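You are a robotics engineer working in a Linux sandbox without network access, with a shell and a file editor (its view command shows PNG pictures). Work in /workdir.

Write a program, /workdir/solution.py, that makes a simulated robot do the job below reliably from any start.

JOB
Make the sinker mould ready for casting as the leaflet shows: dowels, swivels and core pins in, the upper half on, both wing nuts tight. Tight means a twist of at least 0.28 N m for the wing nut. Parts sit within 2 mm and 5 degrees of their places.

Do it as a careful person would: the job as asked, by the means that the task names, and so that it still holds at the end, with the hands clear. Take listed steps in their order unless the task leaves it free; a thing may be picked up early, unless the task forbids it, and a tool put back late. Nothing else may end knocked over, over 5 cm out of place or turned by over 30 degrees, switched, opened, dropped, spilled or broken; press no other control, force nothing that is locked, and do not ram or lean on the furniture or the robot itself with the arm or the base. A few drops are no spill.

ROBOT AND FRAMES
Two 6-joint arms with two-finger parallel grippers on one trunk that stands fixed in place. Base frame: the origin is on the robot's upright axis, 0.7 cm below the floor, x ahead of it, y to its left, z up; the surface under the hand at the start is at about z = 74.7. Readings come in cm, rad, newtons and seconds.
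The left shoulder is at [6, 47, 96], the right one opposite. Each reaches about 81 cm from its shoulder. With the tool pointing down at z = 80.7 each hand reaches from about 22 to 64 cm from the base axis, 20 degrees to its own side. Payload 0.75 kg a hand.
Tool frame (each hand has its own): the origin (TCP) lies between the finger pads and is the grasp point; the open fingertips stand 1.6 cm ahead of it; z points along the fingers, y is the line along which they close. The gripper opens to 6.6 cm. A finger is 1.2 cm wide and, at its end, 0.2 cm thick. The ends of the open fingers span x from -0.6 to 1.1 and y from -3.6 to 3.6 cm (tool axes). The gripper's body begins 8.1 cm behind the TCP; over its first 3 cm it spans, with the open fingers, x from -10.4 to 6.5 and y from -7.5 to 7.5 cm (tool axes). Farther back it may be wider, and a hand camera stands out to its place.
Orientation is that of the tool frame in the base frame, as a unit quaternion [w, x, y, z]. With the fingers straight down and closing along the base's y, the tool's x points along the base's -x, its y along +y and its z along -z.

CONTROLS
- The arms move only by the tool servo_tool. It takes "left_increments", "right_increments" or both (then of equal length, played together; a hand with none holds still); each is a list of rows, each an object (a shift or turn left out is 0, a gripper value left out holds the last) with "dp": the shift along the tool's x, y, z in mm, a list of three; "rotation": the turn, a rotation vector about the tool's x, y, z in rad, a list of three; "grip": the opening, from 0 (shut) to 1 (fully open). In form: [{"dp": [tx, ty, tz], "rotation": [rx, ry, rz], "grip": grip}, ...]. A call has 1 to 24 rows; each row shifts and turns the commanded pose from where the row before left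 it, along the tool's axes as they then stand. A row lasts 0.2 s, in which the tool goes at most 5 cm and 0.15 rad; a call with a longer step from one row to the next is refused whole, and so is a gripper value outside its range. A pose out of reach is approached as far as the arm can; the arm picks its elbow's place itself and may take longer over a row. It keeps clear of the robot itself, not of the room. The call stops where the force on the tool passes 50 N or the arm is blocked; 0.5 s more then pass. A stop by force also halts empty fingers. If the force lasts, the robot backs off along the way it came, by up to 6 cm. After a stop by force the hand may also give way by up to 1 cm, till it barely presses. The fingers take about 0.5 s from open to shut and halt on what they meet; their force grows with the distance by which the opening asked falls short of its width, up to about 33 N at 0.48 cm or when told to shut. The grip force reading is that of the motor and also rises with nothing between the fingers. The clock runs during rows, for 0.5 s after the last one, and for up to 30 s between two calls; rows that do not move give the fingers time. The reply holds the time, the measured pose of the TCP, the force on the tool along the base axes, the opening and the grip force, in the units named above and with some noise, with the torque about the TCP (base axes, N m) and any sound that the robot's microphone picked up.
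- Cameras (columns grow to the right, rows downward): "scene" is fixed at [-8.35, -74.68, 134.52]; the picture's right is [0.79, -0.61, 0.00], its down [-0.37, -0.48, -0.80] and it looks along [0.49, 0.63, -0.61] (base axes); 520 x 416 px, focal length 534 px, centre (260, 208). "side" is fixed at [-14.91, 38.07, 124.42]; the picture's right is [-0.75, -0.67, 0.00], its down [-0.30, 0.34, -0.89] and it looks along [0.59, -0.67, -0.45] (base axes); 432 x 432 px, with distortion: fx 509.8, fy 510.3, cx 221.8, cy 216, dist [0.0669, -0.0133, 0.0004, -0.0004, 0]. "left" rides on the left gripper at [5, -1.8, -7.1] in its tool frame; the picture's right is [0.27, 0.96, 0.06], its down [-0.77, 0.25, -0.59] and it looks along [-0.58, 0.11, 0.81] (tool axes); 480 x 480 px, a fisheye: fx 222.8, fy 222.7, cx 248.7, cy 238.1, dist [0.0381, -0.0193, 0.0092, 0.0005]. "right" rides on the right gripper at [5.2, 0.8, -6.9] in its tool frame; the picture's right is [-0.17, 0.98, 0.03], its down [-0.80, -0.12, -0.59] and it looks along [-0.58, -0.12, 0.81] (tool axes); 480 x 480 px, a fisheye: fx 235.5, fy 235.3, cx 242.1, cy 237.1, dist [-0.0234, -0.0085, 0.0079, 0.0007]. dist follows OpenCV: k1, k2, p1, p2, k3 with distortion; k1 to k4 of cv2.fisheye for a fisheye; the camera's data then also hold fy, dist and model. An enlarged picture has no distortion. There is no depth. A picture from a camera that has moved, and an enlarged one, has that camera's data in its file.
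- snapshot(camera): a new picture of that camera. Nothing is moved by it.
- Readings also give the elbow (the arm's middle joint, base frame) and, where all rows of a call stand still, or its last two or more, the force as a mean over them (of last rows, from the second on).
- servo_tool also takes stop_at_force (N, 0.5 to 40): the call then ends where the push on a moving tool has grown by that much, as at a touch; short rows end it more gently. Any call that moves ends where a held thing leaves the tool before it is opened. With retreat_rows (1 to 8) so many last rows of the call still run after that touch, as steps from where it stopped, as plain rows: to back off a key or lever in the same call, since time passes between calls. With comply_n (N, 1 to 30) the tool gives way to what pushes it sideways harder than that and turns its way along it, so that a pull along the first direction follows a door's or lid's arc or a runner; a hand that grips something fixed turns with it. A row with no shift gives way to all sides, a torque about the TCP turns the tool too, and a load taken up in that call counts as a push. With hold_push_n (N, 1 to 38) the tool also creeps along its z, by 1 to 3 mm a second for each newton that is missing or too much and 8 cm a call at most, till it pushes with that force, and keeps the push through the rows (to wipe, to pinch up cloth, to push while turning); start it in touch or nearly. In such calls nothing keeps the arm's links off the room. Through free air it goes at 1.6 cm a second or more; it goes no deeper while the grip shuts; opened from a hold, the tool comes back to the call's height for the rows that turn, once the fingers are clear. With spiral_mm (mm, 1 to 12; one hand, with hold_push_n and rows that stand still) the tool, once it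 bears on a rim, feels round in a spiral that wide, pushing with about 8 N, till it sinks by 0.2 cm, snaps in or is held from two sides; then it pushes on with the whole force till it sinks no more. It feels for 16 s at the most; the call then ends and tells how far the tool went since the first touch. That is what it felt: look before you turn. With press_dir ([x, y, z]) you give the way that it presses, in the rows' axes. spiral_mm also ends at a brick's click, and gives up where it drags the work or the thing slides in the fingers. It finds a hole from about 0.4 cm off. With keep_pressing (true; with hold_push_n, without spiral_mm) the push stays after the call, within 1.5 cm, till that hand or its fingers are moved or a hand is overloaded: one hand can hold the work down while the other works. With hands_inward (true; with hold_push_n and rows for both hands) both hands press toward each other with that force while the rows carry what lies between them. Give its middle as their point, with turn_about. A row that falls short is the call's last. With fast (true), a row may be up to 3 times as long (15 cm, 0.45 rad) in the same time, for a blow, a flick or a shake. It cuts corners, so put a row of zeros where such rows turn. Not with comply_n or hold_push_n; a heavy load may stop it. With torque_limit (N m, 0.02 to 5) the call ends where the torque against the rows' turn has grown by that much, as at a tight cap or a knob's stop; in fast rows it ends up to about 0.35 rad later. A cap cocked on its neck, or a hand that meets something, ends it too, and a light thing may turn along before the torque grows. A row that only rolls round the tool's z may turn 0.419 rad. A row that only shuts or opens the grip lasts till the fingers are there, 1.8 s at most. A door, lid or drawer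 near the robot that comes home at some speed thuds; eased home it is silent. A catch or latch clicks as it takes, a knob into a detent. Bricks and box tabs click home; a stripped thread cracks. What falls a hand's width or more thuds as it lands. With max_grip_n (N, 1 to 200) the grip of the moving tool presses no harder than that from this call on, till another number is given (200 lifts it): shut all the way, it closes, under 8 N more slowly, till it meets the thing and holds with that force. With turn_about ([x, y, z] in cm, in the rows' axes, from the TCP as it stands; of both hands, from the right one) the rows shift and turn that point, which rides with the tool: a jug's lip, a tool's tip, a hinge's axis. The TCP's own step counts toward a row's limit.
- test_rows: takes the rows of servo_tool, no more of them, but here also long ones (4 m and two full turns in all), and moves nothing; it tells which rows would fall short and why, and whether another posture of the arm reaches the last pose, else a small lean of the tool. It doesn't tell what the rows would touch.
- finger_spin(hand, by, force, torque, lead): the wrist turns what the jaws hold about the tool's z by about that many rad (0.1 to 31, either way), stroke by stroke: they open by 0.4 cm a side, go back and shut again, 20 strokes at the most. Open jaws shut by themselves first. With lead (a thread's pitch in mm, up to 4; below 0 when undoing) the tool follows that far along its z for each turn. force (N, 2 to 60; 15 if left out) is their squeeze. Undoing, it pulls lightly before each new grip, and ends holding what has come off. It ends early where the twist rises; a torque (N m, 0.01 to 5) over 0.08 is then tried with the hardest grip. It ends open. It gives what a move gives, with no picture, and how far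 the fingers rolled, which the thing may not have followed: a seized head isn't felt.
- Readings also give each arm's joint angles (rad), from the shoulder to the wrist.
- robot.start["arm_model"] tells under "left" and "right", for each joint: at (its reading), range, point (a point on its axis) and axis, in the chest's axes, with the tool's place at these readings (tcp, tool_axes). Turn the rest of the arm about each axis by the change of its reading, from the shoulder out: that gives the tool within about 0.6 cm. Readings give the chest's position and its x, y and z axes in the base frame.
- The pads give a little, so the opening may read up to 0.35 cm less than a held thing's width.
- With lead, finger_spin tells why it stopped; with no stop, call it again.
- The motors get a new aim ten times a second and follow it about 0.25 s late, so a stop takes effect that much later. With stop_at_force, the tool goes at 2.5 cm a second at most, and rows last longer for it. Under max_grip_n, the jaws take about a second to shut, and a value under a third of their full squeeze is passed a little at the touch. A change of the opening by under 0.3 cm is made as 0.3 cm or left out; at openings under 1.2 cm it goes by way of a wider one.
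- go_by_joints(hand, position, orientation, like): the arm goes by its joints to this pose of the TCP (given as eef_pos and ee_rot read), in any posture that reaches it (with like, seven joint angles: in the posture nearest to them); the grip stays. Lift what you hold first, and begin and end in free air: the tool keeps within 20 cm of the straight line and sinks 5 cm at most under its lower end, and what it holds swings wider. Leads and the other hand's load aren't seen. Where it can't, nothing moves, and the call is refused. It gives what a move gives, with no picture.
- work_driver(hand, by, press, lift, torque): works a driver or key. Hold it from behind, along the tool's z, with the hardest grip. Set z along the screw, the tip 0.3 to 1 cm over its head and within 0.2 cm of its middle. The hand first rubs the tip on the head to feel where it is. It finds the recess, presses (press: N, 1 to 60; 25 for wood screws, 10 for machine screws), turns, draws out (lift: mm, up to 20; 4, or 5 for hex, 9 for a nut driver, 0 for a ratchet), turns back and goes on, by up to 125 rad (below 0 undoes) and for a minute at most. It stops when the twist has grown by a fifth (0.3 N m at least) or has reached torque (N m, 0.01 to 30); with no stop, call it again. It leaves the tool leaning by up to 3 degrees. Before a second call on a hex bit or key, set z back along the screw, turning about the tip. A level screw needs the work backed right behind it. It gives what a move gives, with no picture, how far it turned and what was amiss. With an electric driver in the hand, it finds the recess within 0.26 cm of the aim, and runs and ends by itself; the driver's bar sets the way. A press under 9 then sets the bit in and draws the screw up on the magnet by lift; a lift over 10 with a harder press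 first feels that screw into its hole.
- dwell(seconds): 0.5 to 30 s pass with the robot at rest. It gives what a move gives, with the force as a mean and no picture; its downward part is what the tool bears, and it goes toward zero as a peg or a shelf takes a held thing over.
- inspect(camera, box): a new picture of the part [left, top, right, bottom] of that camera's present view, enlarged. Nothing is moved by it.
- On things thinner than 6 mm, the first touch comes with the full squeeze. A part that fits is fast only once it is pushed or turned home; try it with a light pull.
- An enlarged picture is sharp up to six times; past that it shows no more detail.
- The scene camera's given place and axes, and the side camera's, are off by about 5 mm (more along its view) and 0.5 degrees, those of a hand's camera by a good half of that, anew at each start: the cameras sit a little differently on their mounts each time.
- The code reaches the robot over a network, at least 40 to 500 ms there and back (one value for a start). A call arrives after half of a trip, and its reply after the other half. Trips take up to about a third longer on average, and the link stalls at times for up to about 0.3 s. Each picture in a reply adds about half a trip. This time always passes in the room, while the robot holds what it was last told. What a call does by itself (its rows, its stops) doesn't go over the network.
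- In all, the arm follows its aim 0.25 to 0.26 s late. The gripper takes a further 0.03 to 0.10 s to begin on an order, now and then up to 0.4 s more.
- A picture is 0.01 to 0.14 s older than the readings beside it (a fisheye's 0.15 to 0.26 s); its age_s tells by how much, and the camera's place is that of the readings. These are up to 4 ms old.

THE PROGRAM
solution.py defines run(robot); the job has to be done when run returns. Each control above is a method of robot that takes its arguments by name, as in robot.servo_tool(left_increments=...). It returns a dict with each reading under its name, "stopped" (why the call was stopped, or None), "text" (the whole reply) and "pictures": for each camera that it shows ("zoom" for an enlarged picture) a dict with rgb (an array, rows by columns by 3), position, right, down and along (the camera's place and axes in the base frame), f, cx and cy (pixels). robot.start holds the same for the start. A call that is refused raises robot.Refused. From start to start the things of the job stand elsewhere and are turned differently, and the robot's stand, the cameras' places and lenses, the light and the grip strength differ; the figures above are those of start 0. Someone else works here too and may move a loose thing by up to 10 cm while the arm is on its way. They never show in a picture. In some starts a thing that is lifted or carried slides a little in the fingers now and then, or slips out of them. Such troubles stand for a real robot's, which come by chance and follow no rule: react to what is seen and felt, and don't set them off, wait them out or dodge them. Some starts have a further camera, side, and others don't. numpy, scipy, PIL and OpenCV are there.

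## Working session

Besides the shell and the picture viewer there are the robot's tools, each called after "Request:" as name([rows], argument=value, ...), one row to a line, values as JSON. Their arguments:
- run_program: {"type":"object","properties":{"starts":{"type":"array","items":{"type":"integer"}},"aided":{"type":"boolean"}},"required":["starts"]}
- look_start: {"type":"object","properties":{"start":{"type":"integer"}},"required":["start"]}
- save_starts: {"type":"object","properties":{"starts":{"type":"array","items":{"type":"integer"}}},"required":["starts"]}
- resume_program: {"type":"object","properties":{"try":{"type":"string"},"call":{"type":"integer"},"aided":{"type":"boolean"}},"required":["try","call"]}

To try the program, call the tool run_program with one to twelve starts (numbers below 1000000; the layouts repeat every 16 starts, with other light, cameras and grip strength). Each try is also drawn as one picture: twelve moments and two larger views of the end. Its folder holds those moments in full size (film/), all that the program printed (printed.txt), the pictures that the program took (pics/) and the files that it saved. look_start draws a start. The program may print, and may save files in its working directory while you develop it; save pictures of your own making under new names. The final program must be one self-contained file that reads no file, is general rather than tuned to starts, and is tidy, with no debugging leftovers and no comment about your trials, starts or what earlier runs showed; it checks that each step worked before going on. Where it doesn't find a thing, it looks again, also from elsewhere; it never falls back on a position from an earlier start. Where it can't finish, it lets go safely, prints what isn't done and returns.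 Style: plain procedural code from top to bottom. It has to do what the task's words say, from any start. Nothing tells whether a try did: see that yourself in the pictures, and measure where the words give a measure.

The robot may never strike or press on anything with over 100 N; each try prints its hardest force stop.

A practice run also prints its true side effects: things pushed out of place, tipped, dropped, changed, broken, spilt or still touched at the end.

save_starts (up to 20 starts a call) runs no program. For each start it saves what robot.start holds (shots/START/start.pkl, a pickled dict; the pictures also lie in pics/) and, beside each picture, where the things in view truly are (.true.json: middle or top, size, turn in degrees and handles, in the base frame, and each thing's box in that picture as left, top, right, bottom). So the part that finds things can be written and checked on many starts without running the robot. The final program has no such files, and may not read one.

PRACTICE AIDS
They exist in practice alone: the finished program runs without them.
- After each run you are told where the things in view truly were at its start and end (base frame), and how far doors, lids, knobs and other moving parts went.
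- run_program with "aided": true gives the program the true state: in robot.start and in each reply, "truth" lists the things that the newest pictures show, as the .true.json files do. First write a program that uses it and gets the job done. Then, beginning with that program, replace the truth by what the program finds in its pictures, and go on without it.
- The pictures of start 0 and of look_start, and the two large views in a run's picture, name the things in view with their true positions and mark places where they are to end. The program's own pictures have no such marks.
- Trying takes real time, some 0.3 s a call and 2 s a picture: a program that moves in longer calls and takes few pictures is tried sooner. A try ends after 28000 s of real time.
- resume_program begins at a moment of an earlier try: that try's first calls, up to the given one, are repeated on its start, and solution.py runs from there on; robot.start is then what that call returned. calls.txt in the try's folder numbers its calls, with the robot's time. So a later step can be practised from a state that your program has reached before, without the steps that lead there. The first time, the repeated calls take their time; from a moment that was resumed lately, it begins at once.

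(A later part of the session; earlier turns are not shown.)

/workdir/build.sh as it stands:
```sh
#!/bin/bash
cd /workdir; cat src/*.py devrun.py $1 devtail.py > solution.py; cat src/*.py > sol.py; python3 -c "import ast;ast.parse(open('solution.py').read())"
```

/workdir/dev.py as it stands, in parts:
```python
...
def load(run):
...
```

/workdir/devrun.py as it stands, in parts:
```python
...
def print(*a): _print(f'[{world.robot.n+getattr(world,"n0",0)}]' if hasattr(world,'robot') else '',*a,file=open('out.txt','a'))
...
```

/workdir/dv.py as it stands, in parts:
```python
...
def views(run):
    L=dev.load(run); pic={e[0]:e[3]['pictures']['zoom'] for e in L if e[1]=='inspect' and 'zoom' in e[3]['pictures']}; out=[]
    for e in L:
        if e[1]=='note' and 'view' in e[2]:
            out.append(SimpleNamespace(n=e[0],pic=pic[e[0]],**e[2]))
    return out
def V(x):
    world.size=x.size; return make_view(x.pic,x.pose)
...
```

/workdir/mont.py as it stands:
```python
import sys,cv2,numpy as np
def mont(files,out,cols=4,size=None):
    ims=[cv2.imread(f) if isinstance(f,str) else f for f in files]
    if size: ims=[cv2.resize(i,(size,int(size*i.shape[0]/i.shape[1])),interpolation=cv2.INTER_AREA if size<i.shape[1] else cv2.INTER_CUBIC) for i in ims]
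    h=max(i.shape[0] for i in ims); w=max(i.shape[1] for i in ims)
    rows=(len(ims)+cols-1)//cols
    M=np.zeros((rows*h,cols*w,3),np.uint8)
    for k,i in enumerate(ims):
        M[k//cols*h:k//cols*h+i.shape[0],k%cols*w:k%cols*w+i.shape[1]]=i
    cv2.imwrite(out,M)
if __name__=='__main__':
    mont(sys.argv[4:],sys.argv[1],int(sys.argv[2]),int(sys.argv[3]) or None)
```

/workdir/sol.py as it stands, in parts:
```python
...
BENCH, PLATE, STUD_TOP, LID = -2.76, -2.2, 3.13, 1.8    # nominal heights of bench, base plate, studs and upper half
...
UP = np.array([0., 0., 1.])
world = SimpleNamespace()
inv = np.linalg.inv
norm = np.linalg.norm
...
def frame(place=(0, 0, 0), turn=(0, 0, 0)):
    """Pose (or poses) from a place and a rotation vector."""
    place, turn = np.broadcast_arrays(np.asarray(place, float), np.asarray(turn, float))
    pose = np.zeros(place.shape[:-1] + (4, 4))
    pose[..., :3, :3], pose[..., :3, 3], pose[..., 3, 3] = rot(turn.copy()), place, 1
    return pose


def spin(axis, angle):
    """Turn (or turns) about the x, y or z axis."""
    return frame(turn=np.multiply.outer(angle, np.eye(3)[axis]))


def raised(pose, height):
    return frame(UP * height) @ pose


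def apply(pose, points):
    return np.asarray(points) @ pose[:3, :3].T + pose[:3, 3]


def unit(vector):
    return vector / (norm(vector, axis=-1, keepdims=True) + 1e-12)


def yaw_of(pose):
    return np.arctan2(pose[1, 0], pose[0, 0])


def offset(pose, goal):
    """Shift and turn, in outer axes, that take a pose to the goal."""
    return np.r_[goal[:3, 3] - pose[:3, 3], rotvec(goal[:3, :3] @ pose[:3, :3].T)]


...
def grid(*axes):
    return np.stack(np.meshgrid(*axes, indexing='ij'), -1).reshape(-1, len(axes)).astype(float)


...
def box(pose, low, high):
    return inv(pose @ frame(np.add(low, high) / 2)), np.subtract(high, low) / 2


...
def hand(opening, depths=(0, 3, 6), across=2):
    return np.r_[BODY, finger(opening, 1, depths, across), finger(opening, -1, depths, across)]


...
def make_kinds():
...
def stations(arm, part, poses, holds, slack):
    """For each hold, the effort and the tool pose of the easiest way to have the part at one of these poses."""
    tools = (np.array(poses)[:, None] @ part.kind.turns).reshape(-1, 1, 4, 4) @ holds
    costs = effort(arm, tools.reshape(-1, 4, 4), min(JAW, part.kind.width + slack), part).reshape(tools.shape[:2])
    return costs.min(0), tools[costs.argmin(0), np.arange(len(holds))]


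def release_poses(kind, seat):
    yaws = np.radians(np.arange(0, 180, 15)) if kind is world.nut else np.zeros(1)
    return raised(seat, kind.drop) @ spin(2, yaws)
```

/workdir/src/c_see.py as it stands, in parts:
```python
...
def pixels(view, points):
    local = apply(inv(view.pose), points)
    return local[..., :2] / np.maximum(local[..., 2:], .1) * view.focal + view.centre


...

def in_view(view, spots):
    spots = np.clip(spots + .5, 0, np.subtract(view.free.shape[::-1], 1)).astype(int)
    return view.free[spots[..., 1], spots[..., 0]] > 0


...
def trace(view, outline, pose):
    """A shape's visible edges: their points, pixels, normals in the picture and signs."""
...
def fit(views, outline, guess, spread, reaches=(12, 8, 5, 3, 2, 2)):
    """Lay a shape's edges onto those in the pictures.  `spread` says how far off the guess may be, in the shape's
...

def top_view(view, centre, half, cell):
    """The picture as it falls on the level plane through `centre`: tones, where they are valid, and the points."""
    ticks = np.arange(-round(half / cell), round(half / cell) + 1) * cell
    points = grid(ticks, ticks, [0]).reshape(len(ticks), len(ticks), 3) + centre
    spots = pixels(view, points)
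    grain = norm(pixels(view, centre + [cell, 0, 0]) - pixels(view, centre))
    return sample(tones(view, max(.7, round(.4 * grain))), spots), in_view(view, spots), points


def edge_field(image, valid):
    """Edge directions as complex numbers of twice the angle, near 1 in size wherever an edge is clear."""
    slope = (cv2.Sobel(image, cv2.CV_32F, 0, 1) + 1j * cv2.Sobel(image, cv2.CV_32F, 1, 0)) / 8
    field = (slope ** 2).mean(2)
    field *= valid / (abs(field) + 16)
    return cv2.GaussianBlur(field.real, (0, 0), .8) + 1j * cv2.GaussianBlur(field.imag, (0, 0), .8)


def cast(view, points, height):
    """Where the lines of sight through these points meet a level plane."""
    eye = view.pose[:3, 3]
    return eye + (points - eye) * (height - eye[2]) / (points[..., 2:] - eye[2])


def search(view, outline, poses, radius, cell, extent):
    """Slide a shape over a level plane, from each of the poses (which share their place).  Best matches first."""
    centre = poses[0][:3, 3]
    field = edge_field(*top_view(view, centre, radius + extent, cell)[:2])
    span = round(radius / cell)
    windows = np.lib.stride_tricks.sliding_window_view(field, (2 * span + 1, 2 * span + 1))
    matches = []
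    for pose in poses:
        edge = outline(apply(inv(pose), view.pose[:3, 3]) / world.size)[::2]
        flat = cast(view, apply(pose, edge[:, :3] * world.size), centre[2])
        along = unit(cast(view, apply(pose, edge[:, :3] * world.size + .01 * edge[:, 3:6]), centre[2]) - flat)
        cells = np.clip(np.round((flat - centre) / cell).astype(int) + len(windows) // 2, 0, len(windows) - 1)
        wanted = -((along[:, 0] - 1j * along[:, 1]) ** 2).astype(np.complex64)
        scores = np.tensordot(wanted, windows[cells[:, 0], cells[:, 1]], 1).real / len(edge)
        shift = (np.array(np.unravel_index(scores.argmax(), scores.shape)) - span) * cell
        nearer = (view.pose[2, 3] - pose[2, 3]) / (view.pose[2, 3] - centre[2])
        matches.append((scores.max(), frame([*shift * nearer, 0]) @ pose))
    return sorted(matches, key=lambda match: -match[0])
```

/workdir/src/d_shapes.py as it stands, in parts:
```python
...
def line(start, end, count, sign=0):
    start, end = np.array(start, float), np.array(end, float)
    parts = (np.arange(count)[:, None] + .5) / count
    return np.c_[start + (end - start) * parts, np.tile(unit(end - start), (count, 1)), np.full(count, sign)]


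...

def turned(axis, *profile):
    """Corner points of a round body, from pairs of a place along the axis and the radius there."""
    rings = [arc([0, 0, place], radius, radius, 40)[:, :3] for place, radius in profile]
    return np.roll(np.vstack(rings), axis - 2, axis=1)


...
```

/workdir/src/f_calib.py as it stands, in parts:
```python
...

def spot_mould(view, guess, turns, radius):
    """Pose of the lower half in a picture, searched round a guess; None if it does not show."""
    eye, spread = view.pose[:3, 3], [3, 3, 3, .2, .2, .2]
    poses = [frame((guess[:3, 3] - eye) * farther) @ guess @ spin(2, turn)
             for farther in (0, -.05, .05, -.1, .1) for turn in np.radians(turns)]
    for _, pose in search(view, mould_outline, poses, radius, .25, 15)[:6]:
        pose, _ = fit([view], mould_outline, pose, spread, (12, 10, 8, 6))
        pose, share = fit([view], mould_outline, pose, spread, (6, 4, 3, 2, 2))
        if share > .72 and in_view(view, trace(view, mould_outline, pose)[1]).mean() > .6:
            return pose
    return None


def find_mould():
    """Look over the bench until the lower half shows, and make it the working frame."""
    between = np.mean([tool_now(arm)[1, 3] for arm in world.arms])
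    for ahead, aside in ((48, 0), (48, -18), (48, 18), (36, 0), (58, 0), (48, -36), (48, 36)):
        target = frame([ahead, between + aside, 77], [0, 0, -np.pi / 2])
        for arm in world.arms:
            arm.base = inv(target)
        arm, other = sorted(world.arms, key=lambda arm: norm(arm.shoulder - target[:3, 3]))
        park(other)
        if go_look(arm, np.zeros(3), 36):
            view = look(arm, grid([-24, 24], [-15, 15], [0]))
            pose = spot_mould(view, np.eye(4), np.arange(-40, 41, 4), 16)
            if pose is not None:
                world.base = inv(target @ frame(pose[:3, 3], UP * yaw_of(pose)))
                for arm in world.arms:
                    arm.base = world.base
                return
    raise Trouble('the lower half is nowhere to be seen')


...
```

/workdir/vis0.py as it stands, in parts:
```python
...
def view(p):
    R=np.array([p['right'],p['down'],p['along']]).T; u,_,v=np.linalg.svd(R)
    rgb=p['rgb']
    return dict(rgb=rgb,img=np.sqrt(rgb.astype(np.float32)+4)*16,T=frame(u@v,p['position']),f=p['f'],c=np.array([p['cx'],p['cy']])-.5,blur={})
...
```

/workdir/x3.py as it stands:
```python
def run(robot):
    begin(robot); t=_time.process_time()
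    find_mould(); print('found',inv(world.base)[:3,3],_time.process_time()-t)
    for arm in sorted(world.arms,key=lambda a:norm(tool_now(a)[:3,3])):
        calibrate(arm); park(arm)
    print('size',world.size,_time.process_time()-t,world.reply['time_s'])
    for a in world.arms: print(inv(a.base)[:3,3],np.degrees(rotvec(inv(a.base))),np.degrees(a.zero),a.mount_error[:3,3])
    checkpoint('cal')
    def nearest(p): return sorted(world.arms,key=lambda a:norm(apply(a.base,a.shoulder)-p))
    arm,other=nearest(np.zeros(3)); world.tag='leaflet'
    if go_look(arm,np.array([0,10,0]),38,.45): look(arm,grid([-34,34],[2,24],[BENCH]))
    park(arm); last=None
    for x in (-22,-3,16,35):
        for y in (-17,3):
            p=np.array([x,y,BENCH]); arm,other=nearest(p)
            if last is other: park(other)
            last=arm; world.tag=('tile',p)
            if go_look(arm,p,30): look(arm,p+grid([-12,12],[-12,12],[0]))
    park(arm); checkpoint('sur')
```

View /workdir/tmp/a.png

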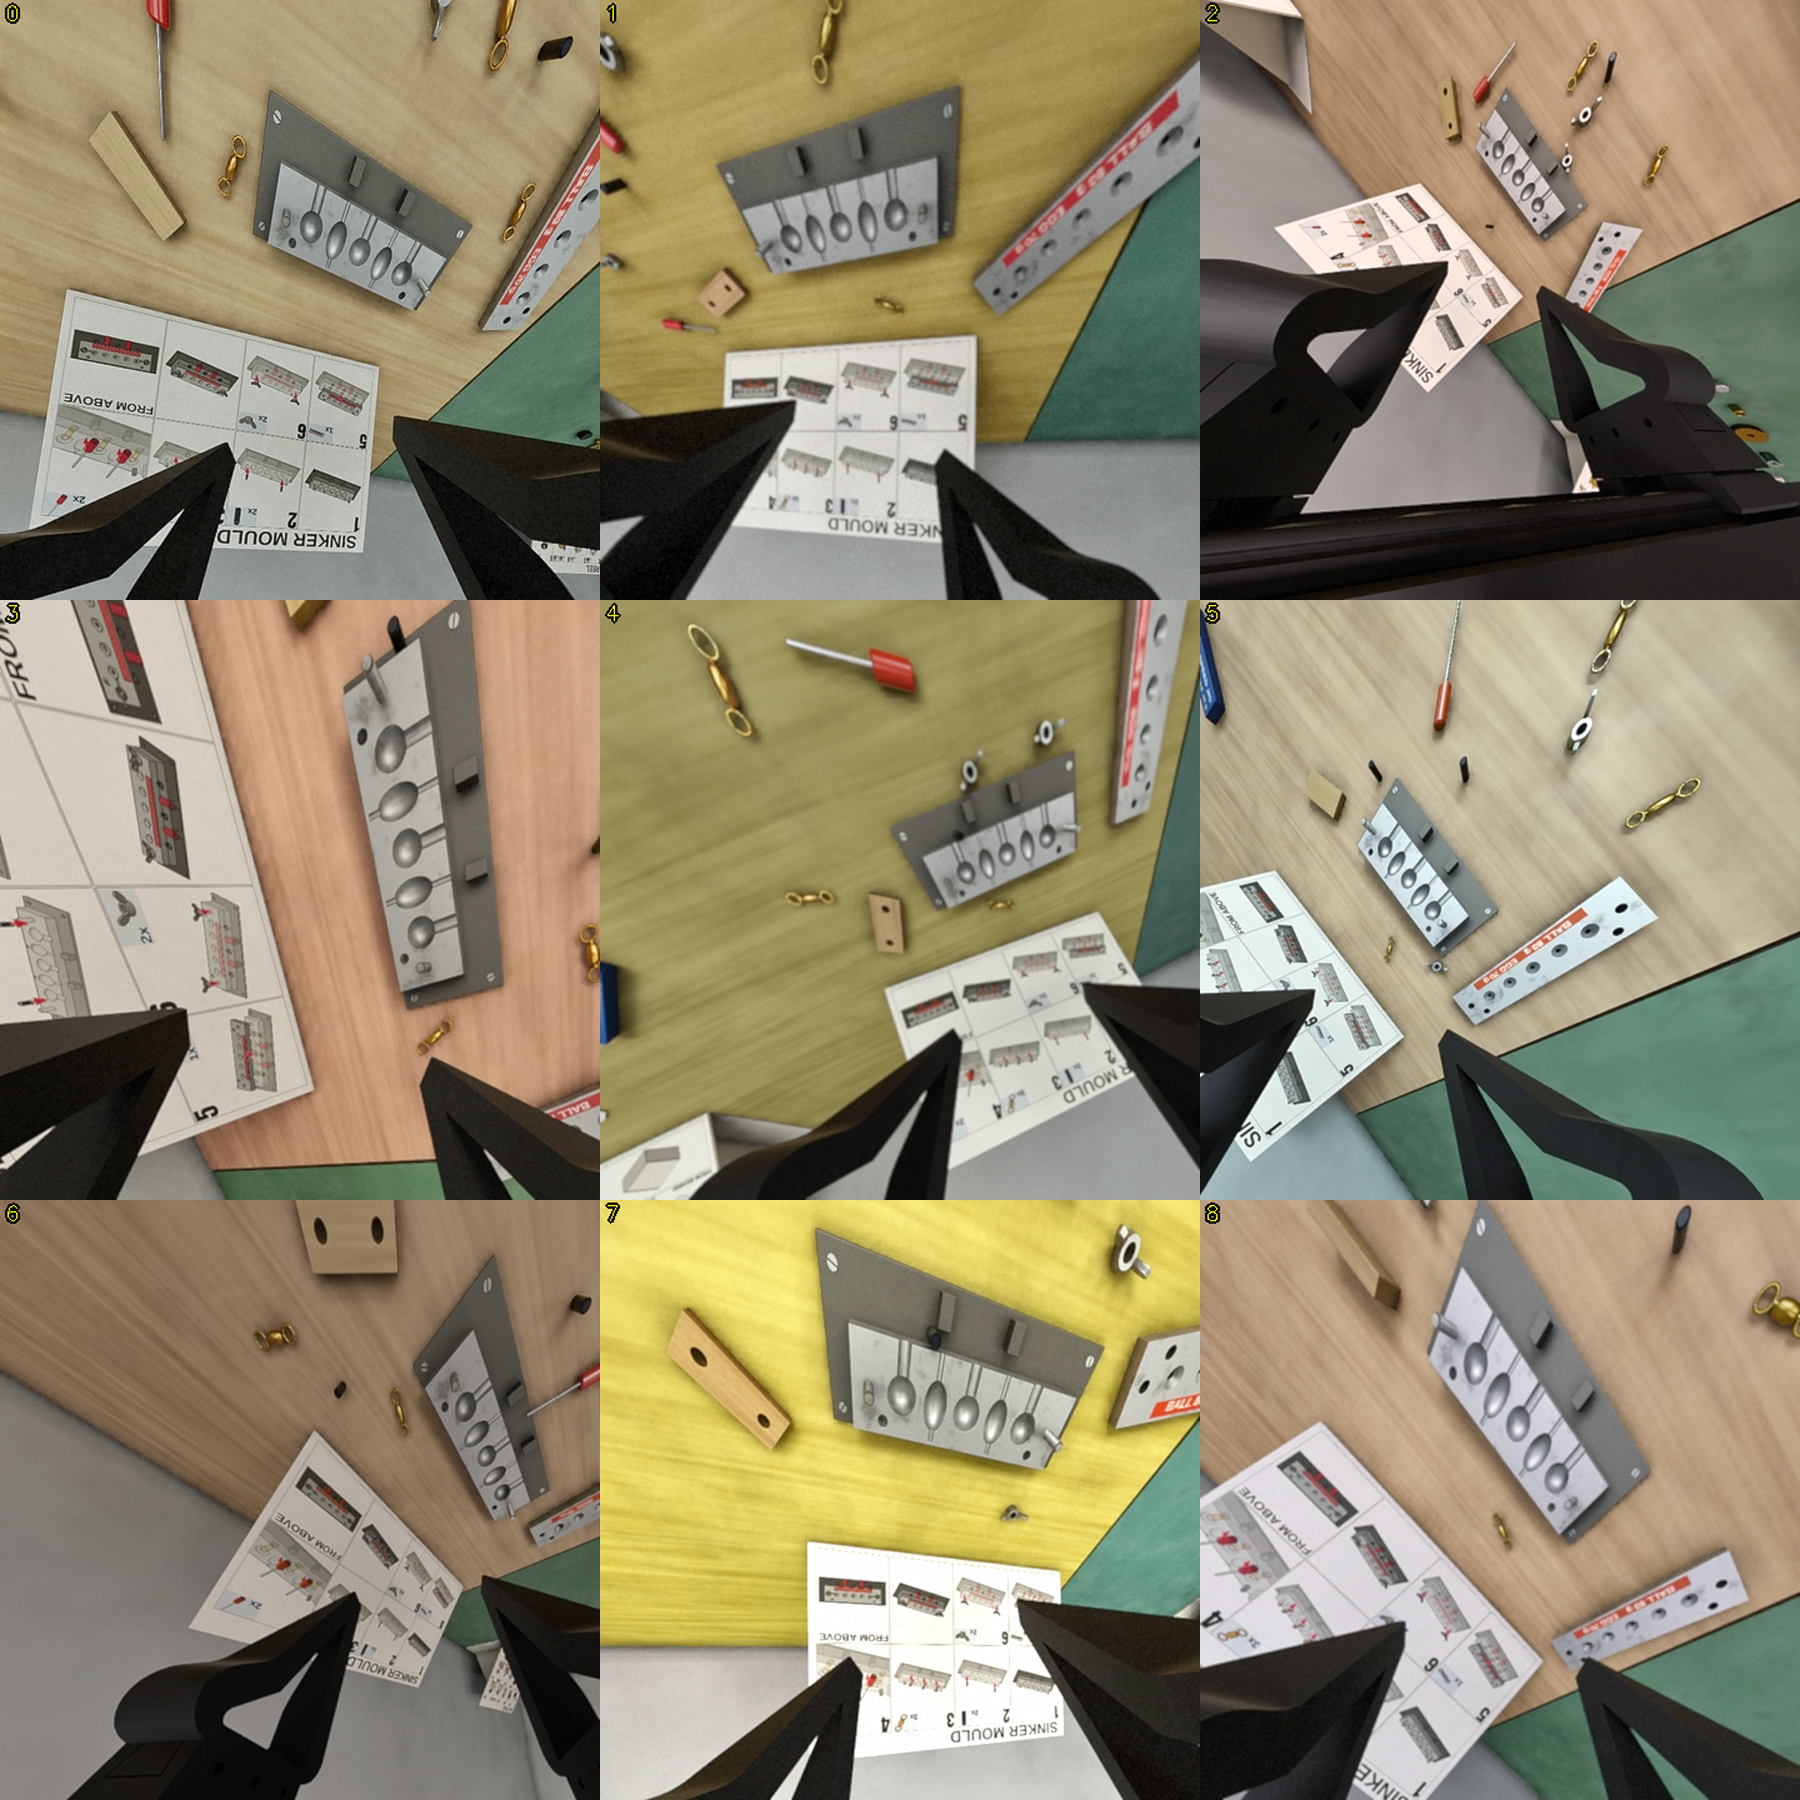

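```bash
cd /workdir && python3 - <<'E'
import re
s=open('src/c_see.py').read()
i=s.index('def search(')
s=s[:i]+'''def search(view, outline, poses, radius, cell):
    """Slide a shape over a level plane, from each of the poses (which share their place).  Best matches first."""
    centre, shapes = poses[0][:3, 3], []
    for pose in poses:
        edge = outline(apply(inv(pose), view.pose[:3, 3]) / world.size)[::2]
        flat = cast(view, apply(pose, edge[:, :3] * world.size), centre[2])
        along = unit(cast(view, apply(pose, edge[:, :3] * world.size + .01 * edge[:, 3:6]), centre[2]) - flat)
        shapes.append((np.round((flat - centre) / cell).astype(int).clip(-150, 150),
                       -((along[:, 0] - 1j * along[:, 1]) ** 2).astype(np.complex64)))
    span, extent = round(radius / cell), max(abs(cells).max() for cells, _ in shapes) + 2
    field = edge_field(*top_view(view, centre, span + extent, cell))
    windows = np.lib.stride_tricks.sliding_window_view(field, (2 * span + 1, 2 * span + 1))
    matches = []
    for pose, (cells, wanted) in zip(poses, shapes):
        scores = np.tensordot(wanted, windows[cells[:, 0] + extent, cells[:, 1] + extent], 1).real / len(cells)
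        shift = (np.array(np.unravel_index(scores.argmax(), scores.shape)) - span) * cell
        nearer = (view.pose[2, 3] - pose[2, 3]) / (view.pose[2, 3] - centre[2])
        matches.append((scores.max(), frame([*shift * nearer, 0]) @ pose))
    return sorted(matches, key=lambda match: -match[0])


def spot(view, outline, poses, radius, cell, spread, tries=3):
    """Search for a shape and fit the best matches.  Gives the best pose and the share of its edges that were found."""
    best = poses[0], 0.
    for score, pose in search(view, outline, poses, radius, cell)[:tries]:
        if score > .2:
            pose, share = fit([view], outline, fit([view], outline, pose, spread, (10, 8, 6))[0], spread, (5, 3, 2, 2))
            share *= min(1, in_view(view, trace(view, outline, pose)[1]).mean() / .6)
            best = max(best, (pose, share), key=lambda found: found[1])
    return best


'''
s=s.replace('''def top_view(view, centre, half, cell):
    """The picture as it falls on the level plane through `centre`: tones, where they are valid, and the points."""
    ticks = np.arange(-round(half / cell), round(half / cell) + 1) * cell
    points = grid(ticks, ticks, [0]).reshape(len(ticks), len(ticks), 3) + centre
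    spots = pixels(view, points)
''','''def top_view(view, centre, half, cell):
    """The picture as it falls on the level plane through `centre`: its tones, and where they are valid."""
    ticks = np.arange(-half, half + 1) * cell
    spots = pixels(view, grid(ticks, ticks, [0]).reshape(len(ticks), len(ticks), 3) + centre)
''').replace("in_view(view, spots), points","in_view(view, spots)")
open('src/c_see.py','w').write(s)
s=open('src/d_shapes.py').read()
s=s.replace('''def turned(''','''LEAFLET = apply(spin(0, 1.1), grid([-21, 21], [0, 29.7], [0]))


def leaflet_outline(eye):
    foot, top, other_foot, other_top = LEAFLET / world.size
    return np.r_[line(foot, other_foot, 80), line(foot, .7 * foot + .3 * top, 16),
                 line(other_foot, .7 * other_foot + .3 * other_top, 16)]


def turned(''')
open('src/d_shapes.py','w').write(s)
s=open('src/f_calib.py').read()
s=s.replace('''    eye, spread = view.pose[:3, 3], [3, 3, 3, .2, .2, .2]
    poses = [frame((guess[:3, 3] - eye) * farther) @ guess @ spin(2, turn)
             for farther in (0, -.05, .05, -.1, .1) for turn in np.radians(turns)]
    for _, pose in search(view, mould_outline, poses, radius, .25, 15)[:6]:
        pose, _ = fit([view], mould_outline, pose, spread, (12, 10, 8, 6))
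        pose, share = fit([view], mould_outline, pose, spread, (6, 4, 3, 2, 2))
        if share > .72 and in_view(view, trace(view, mould_outline, pose)[1]).mean() > .6:
            return pose
    return None
''','''    poses = [frame(-view.pose[:3, 3] * farther) @ spin(2, turn)
             for farther in (0, -.05, .05, -.1, .1) for turn in np.radians(turns)]
    pose, share = spot(view, mould_outline, poses, radius, .25, [3, 3, 3, .2, .2, .2], 5)
    return pose if share > .72 else None
''').replace('def spot_mould(view, guess, turns','def spot_mould(view, turns').replace('spot_mould(view, np.eye(4), ','spot_mould(view, ').replace('searched round a guess','searched round the origin')
open('src/f_calib.py','w').write(s)
E
./build.sh x3.py
cat >> dv.py <<'E'
import json
def load_ck(i,name='sur',pat='01[56]'):
    r=glob.glob(f'runs/{pat}_start{i}')[0]; world.__dict__.clear(); world.__dict__.update(pickle.load(open(glob.glob(r+f'/ck_*_{name}.pkl')[0],'rb'))); return r
def truth(i):
    seen={}
    for f in glob.glob(f'/workdir/shots/{i}/pics/*.true.json')+glob.glob(f'/workdir/shots/{i+16}/pics/*.true.json'):
        for t in json.load(open(f))['things']:
            if not any(k[0]==t['name'] and norm(np.subtract(k[1],t['centre'])[:2])<2.5 for k in seen): seen[t['name'],tuple(t['centre'])]=t
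    A,B=[inv(a.base) for a in world.arms]; W=frame((A[:3,3]+B[:3,3])/2,UP*(yaw_of(A)+yaw_of(B))/2); out=[]
    for t in seen.values():
        P=inv(W)@frame(t['centre'],UP*np.radians(t['yaw'])); P[2,3]=BENCH*world.size; out.append((t['name'],P))
    return out
E
cat > t10.py <<'E'
from dv import *
import time
ims=[]; L={}
for i in range(16):
    r=load_ck(i); vs=views(r); make_kinds(); T=truth(i)
    x=[x for x in vs if x.tag=='leaflet'][0]; v=V(x); t=time.time()
    res=[spot(v,leaflet_outline,frame([X,13,BENCH*world.size])@spin(2,np.radians(np.arange(-24,25,1.5))),8,.3,[3,3,.01,.01,.001,.2]) for X in (-8,8)]
    P,sh=max(res,key=lambda f:f[1]); tl=[Q@frame([0,-9.65,0]) for n,Q in T if n=='leaflet']
    print(i,'leaflet',P[:2,3].round(1),round(np.degrees(yaw_of(P))),round(sh,2),[offset(P,Q)[[0,1,5]].round(2) for Q in tl],round(time.time()-t,1))
    parts=[]; out=[]
    for n,Q in T:
        k={'upper mould half':world.lid,'black dowel pin':world.dowel,'brass swivel':world.swivel,'red core pin':world.pin,'wing nut':world.nut}.get(n)
        if not k: continue
        Q=Q@k.rests[0]@frame([0,-2.65*world.size*(k is world.pin),0])
        if k is world.dowel and abs(Q[0,3])<11.6*world.size and -6*world.size<Q[1,3]<3.2: Q=raised(Q,.56*world.size)
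        x=min([x for x in vs if x.tag and x.tag[0]=='tile'],key=lambda x:norm(x.tag[1]-Q[:3,3])); v=V(x)
        ps=spin(2,np.radians([-8,0,8]))@Q; ps[:,:3,3]=Q[:3,3]; cell=.25 if k is world.lid else .1
        F,sh=spot(v,k.outline,ps,2,cell,[2,2,.1,.01,.01,.3]); sc=search(v,k.outline,ps,2,cell)[0][0]
        out.append('%s %.2f/%.2f(%.1f)'%(k.name[0],sc,sh,norm(offset(F,Q)[:2]))); parts.append((k.name,F if sh>.5 else Q))
    print('   ',' '.join(out)); L[i]=(P,parts,[(n,Q) for n,Q in T if 'block' in n or 'tin' in n or 'jig' in n])
pickle.dump(L,open('layouts.pkl','wb'))
E
python3 t10.py
```

```text
0 leaflet [10.1 13.8] 5 0.88 [array([-0.37, -0.11,  0.01])] 0.1
    u 0.47/0.94(0.2) d 0.84/1.00(0.3) d 0.83/1.00(0.4) s 0.61/0.80(0.3) s 0.47/0.62(0.1) s 0.47/0.81(0.4) c 0.36/0.93(0.4) c 0.70/0.98(0.5) w 0.52/0.84(0.3) w 0.58/0.91(0.5)
1 leaflet [ 6.  13.9] -2 0.88 [array([ 0.34, -0.63, -0.  ])] 0.1
    u 0.68/0.91(0.4) d 0.84/1.00(0.5) d 0.78/0.91(0.4) s 0.34/0.79(0.3) s 0.37/0.67(0.5) s 0.39/0.61(0.6) c 0.68/0.96(0.6) c 0.45/0.84(0.7) w 0.42/0.79(0.6) w 0.65/0.91(0.6)
2 leaflet [ 0.8 18. ] 5 0.98 [array([-0.75,  0.24,  0.  ])] 0.1
    u 0.70/0.99(0.7) d 0.86/1.00(0.8) d 0.74/0.80(0.6) s 0.58/0.68(0.3) s 0.59/0.74(0.5) s 0.59/0.90(0.8) c 0.74/0.97(0.8) c 0.75/0.99(0.9) w 0.56/0.89(0.8) w 0.58/0.88(0.6)
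3 leaflet [ 3.1 15.4] -4 1.0 [] 0.1
    u 0.53/0.79(0.7) d 0.49/0.92(0.6) d 0.87/1.00(0.6) s 0.50/0.84(0.6) s 0.64/0.88(0.6) s 0.49/0.65(0.7) c 0.50/0.91(0.4) c 0.67/0.95(0.5) w 0.41/0.80(0.4) w 0.32/0.76(0.5)
4 leaflet [ 5.1 12.6] -6 0.93 [] 0.1
    u 0.47/0.99(0.8) d 0.77/0.95(0.7) d 0.73/0.86(0.9) s 0.43/0.79(0.9) s 0.44/0.73(0.6) s 0.48/0.79(1.0) c 0.63/0.71(0.7) c 0.47/0.77(0.6) w 0.45/0.82(0.8) w 0.42/0.77(0.9)
5 leaflet [ 2.8 17.2] 2 0.94 [] 0.1
    u 0.60/1.00(0.2) d 0.84/1.00(0.3) d 0.82/1.00(0.2) s 0.45/0.72(0.2) s 0.54/0.67(0.2) s 0.52/0.72(0.2) c 0.72/0.74(0.3) c 0.65/0.97(0.3) w 0.55/0.84(0.3) w 0.54/0.95(0.2)
6 leaflet [-4.7 17.7] 0 0.98 [array([-0.18, -0.33,  0.01])] 0.1
    u 0.56/0.92(0.1) d 0.84/1.00(0.3) d 0.86/0.97(0.3) s 0.57/0.91(0.3) s 0.38/0.71(0.3) s 0.48/0.79(0.3) c 0.52/0.81(0.1) c 0.48/0.86(0.2) w 0.54/0.79(0.2) w 0.57/0.95(0.2)
7 leaflet [-3.7 17.4] -1 0.89 [array([ 0.07, -0.79, -0.  ])] 0.1
    u 0.58/0.83(0.7) d 0.85/1.00(0.7) d 0.42/0.81(0.7) s 0.50/0.65(0.9) s 0.48/0.68(0.9) s 0.47/0.69(0.6) c 0.56/0.73(1.3) c 0.55/0.83(1.3) w 0.58/0.93(0.8) w 0.72/0.93(0.7)
8 leaflet [-0.5 16.2] 2 0.86 [] 0.1
    u 0.64/1.00(0.9) d 0.81/0.91(0.9) d 0.87/1.00(1.0) s 0.46/0.74(1.1) s 0.48/0.58(0.9) s 0.53/0.79(1.1) c 0.72/0.79(1.1) c 0.66/1.00(1.1) w 0.61/0.96(1.2) w 0.60/0.95(1.1)
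9 leaflet [-0.2 17.5] -4 0.89 [array([ 0.17, -0.4 , -0.  ])] 0.1
    u 0.64/0.99(0.3) d 0.83/0.97(0.4) d 0.80/0.97(0.4) s 0.47/0.82(0.5) s 0.54/0.85(0.4) s 0.55/0.89(0.5) c 0.76/0.93(0.3) c 0.74/0.99(0.4) w 0.59/0.80(0.3) w 0.47/0.93(0.5)
10 leaflet [ 9.7 13.3] 9 0.94 [array([ 0.48,  0.3 , -0.01])] 0.1
    u 0.67/1.00(0.7) d 0.78/1.00(0.5) d 0.76/1.00(0.7) s 0.50/0.82(0.7) s 0.45/0.78(0.8) s 0.58/0.88(0.7) c 0.67/0.88(0.3) c 0.72/0.98(0.7) w 0.53/0.84(0.6) w 0.62/0.96(0.8)
11 leaflet [11.5 13.3] 4 0.88 [array([ 0.16, -0.55, -0.01])] 0.1
    u 0.71/1.00(0.3) d 0.75/0.97(0.3) d 0.87/1.00(0.3) s 0.50/0.71(0.7) s 0.48/0.80(0.4) s 0.47/0.78(0.5) c 0.80/0.98(0.5) c 0.75/0.98(0.5) w 0.63/0.97(0.3) w 0.64/0.80(0.3)
12 leaflet [ 8.5 15.8] -2 0.96 [] 0.1
    u 0.55/0.93(0.7) d 0.75/0.86(0.3) d 0.79/1.00(0.5) s 0.58/0.92(0.5) s 0.56/0.92(0.5) s 0.44/0.66(0.6) c 0.71/1.00(0.5) c 0.77/0.88(0.2) w 0.58/0.64(0.7) w 0.59/0.91(0.6)
13 leaflet [-1.6 18.7] -8 0.86 [array([ 0.16, -0.55, -0.01])] 0.1
    u 0.66/0.98(0.2) d 0.85/1.00(0.2) d 0.85/1.00(0.2) s 0.64/0.92(0.3) s 0.50/0.70(0.3) s 0.61/0.87(0.3) c 0.73/0.99(0.3) c 0.68/0.94(0.2) w 0.54/0.88(0.3) w 0.55/0.86(0.3)
14 leaflet [ 3.1 16.3] 8 0.86 [] 0.1
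    u 0.65/0.93(0.3) d 0.86/1.00(0.2) d 0.71/0.91(0.3) s 0.57/0.82(0.2) s 0.59/0.73(0.1) s 0.66/0.90(0.3) c 0.72/1.00(0.2) c 0.73/0.83(0.3) w 0.63/0.95(0.3) w 0.69/0.95(0.2)
15 leaflet [-3.7 15.9] 6 0.95 [array([ 0.14, -0.53, -0.  ])] 0.1
    u 0.74/1.00(0.2) d 0.80/0.94(0.2) d 0.80/1.00(0.3) s 0.43/0.72(0.2) s 0.49/0.70(0.4) s 0.52/0.64(0.3) c 0.76/0.73(0.3) c 0.65/0.58(0.8) w 0.58/0.90(0.3) w 0.52/0.79(0.1)
```

```bash
cd /workdir && cat > tplan.py <<'E'
from dv import *
import json,time
LAY=pickle.load(open('layouts.pkl','rb'))
def setup(i):
    load_ck(i); make_kinds(); P,parts,_=LAY[i]
    world.leaflet=[box(P@spin(0,1.1),[-21,0,-15],[21,29.7,0])]
    world.parts=[SimpleNamespace(kind=[k for k in world.kinds if k.name==n][0],pose=Q) for n,Q in parts]
if __name__=='__main__':
  for i in range(16):
    setup(i); t=time.time(); out=[]
    for k in world.kinds:
        ps=[p for p in world.parts if p.kind is k]; ps.sort(key=lambda p:p.pose[0,3])
        for p,seat in zip(ps,sorted(k.seats,key=lambda s:s[0,3])):
            r=[]
            for a in world.arms:
                c1,_=stations(a,p,[p.pose],k.grips,.9); c2,T2=stations(a,p,release_poses(k,seat),k.grips,.5); c=c1+c2+k.costs; g=c.argmin(); r.append((c[g],a.hand[0],np.degrees(np.arccos(-T2[g,2,2])),c1.min(),c2.min()))
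            b=min(r); out.append('%s%s%.1f/%d'%(k.name[0],b[1].upper(),b[0],round(b[2])) if b[0]<99 else '%s(%.1f,%.1f)'%(k.name[0],min(x[3] for x in r),min(x[4] for x in r))); p.pose=seat
    print(i,' '.join(out),round(time.time()-t,1))
E
python3 tplan.py
cat > t11.py <<'E'
from tplan import *
ims=[];K=7
for i in range(16):
    setup(i); im=np.full((50*K,72*K,3),255,np.uint8); f=lambda p:np.round(np.c_[(p[:,0]+30)*K,(20-p[:,1])*K]).astype(np.int32)
    for a,c in zip(world.arms,((255,150,0),(0,180,0))):
        s=apply(a.base,a.shoulder)
        for r in (55,60,65): cv2.circle(im,tuple(map(int,f(s[None])[0])),r*K,c,1)
    for lo,hi,c in (([-11.6,-5.8],[11.6,3.2],(150,)*3),([-9.8,-2.8],[9.8,2.8],(200,)*3)): cv2.fillConvexPoly(im,cv2.convexHull(f(grid([lo[0],hi[0]],[lo[1],hi[1]])*world.size)),c)
    for p in world.parts:
        for s in p.kind.solids: cv2.fillConvexPoly(im,cv2.convexHull(f(apply(p.pose,s))),{'d':(0,0,0),'s':(0,170,220),'c':(0,0,255),'u':(200,200,200),'w':(200,0,200)}[p.kind.name[0]])
    q=f(apply(LAY[i][0],LEAFLET[[0,2]])); cv2.line(im,tuple(map(int,q[0])),tuple(map(int,q[1])),(0,0,0),2)
    for n,Q in LAY[i][2]: cv2.polylines(im,[cv2.convexHull(f(apply(Q,grid([-3,3],[-1.5,1.5],[0]))))],True,(0,80,120))
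    cv2.putText(im,str(i),(4,20),0,.7,(0,0,0),2); im[-1]=0; im[:,-1]=0; ims.append(im)
mont(ims,'tmp/a.png',4)
E
python3 t11.py
```

```text
0 dR0.1/18 dR0.0/0 sR0.1/12 sR0.0/0 sR0.0/0 cR0.0/0 cR0.0/0 uR1.1/24 wR0.0/12 wR0.0/0 3.9
1 dL0.0/0 dR0.1/18 sL0.0/6 sL0.6/12 sL0.0/12 c(0.0,0.0) cR0.3/24 uL0.0/0 wL0.1/18 wR0.1/12 3.8
2 dL0.6/54 dR0.1/18 sL0.0/6 sL0.2/24 sR0.1/12 cR1.1/24 cR0.1/12 uL0.2/24 w(inf,0.0) wR0.1/18 2.7
3 dL0.3/24 dR0.4/30 sL0.2/24 sL0.5/36 s(0.0,0.0) c(0.0,0.0) c(inf,0.0) u(0.0,inf) wL0.2/24 wR0.4/18 1.5
4 dL0.5/30 dR0.5/30 sR0.4/30 sR0.1/12 sR0.0/6 cR0.1/12 cR0.0/0 u(0.0,0.0) wL0.2/24 w(inf,0.0) 3.1
5 dL0.0/12 dR0.1/18 sL0.0/6 s(inf,0.0) sR0.1/18 cR0.9/24 cR0.1/18 uL0.2/24 wL0.3/18 wR0.1/12 3.0
6 dR0.5/30 dR0.0/6 sR0.5/36 sR0.1/12 sR0.0/6 cR0.1/18 cR0.0/0 u(0.0,0.0) wL0.6/36 wR0.0/0 2.5
7 dR0.1/6 dR0.0/0 sR0.0/6 sR0.0/0 sR0.0/6 cR0.0/6 cR0.0/0 uR0.7/30 wR0.3/24 wR0.0/0 4.0
8 dL0.2/18 dR0.2/18 sL0.1/18 s(inf,0.0) sR0.2/24 c(0.0,0.0) cR0.2/24 u(0.0,0.0) w(0.0,0.0) wR0.1/18 2.3
9 dL0.0/0 dL0.1/18 sL0.1/18 sL0.6/42 sR0.2/24 cL0.0/6 cR0.2/24 uL0.0/6 wL0.0/0 wR0.1/18 4.1
10 dL0.1/18 dR0.1/18 s(inf,0.0) sL0.2/18 sR0.2/18 cL0.1/6 cR0.3/24 uL0.4/30 wL0.0/12 wR0.0/12 2.7
11 dL0.0/0 dL0.0/0 sL0.0/6 sL0.0/0 s(0.0,0.0) c(0.0,0.0) cR1.2/36 uL0.1/0 wL0.0/0 w(inf,0.0) 4.4
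12 dL0.5/30 dR0.1/12 s(0.4,0.0) s(inf,0.0) sR0.1/18 cR0.8/36 cR0.1/18 u(0.0,0.0) wL0.3/24 w(inf,0.0) 2.6
13 dL0.0/0 dR0.0/6 sR0.3/30 sR0.0/12 sR0.0/0 cL0.0/0 cR0.0/0 uL0.1/0 wL0.0/0 wR0.0/0 4.8
14 dR0.6/54 dR0.1/18 sL0.1/12 sL0.4/30 sR0.0/12 c(inf,0.0) cR0.1/12 uL0.5/36 wL0.0/12 wR0.0/12 2.7
15 dL0.0/0 dR0.1/12 sL0.0/6 sL0.0/6 sR0.1/12 cL0.9/24 cR0.3/24 uL0.0/6 wL0.1/12 w(inf,0.0) 4.0
```

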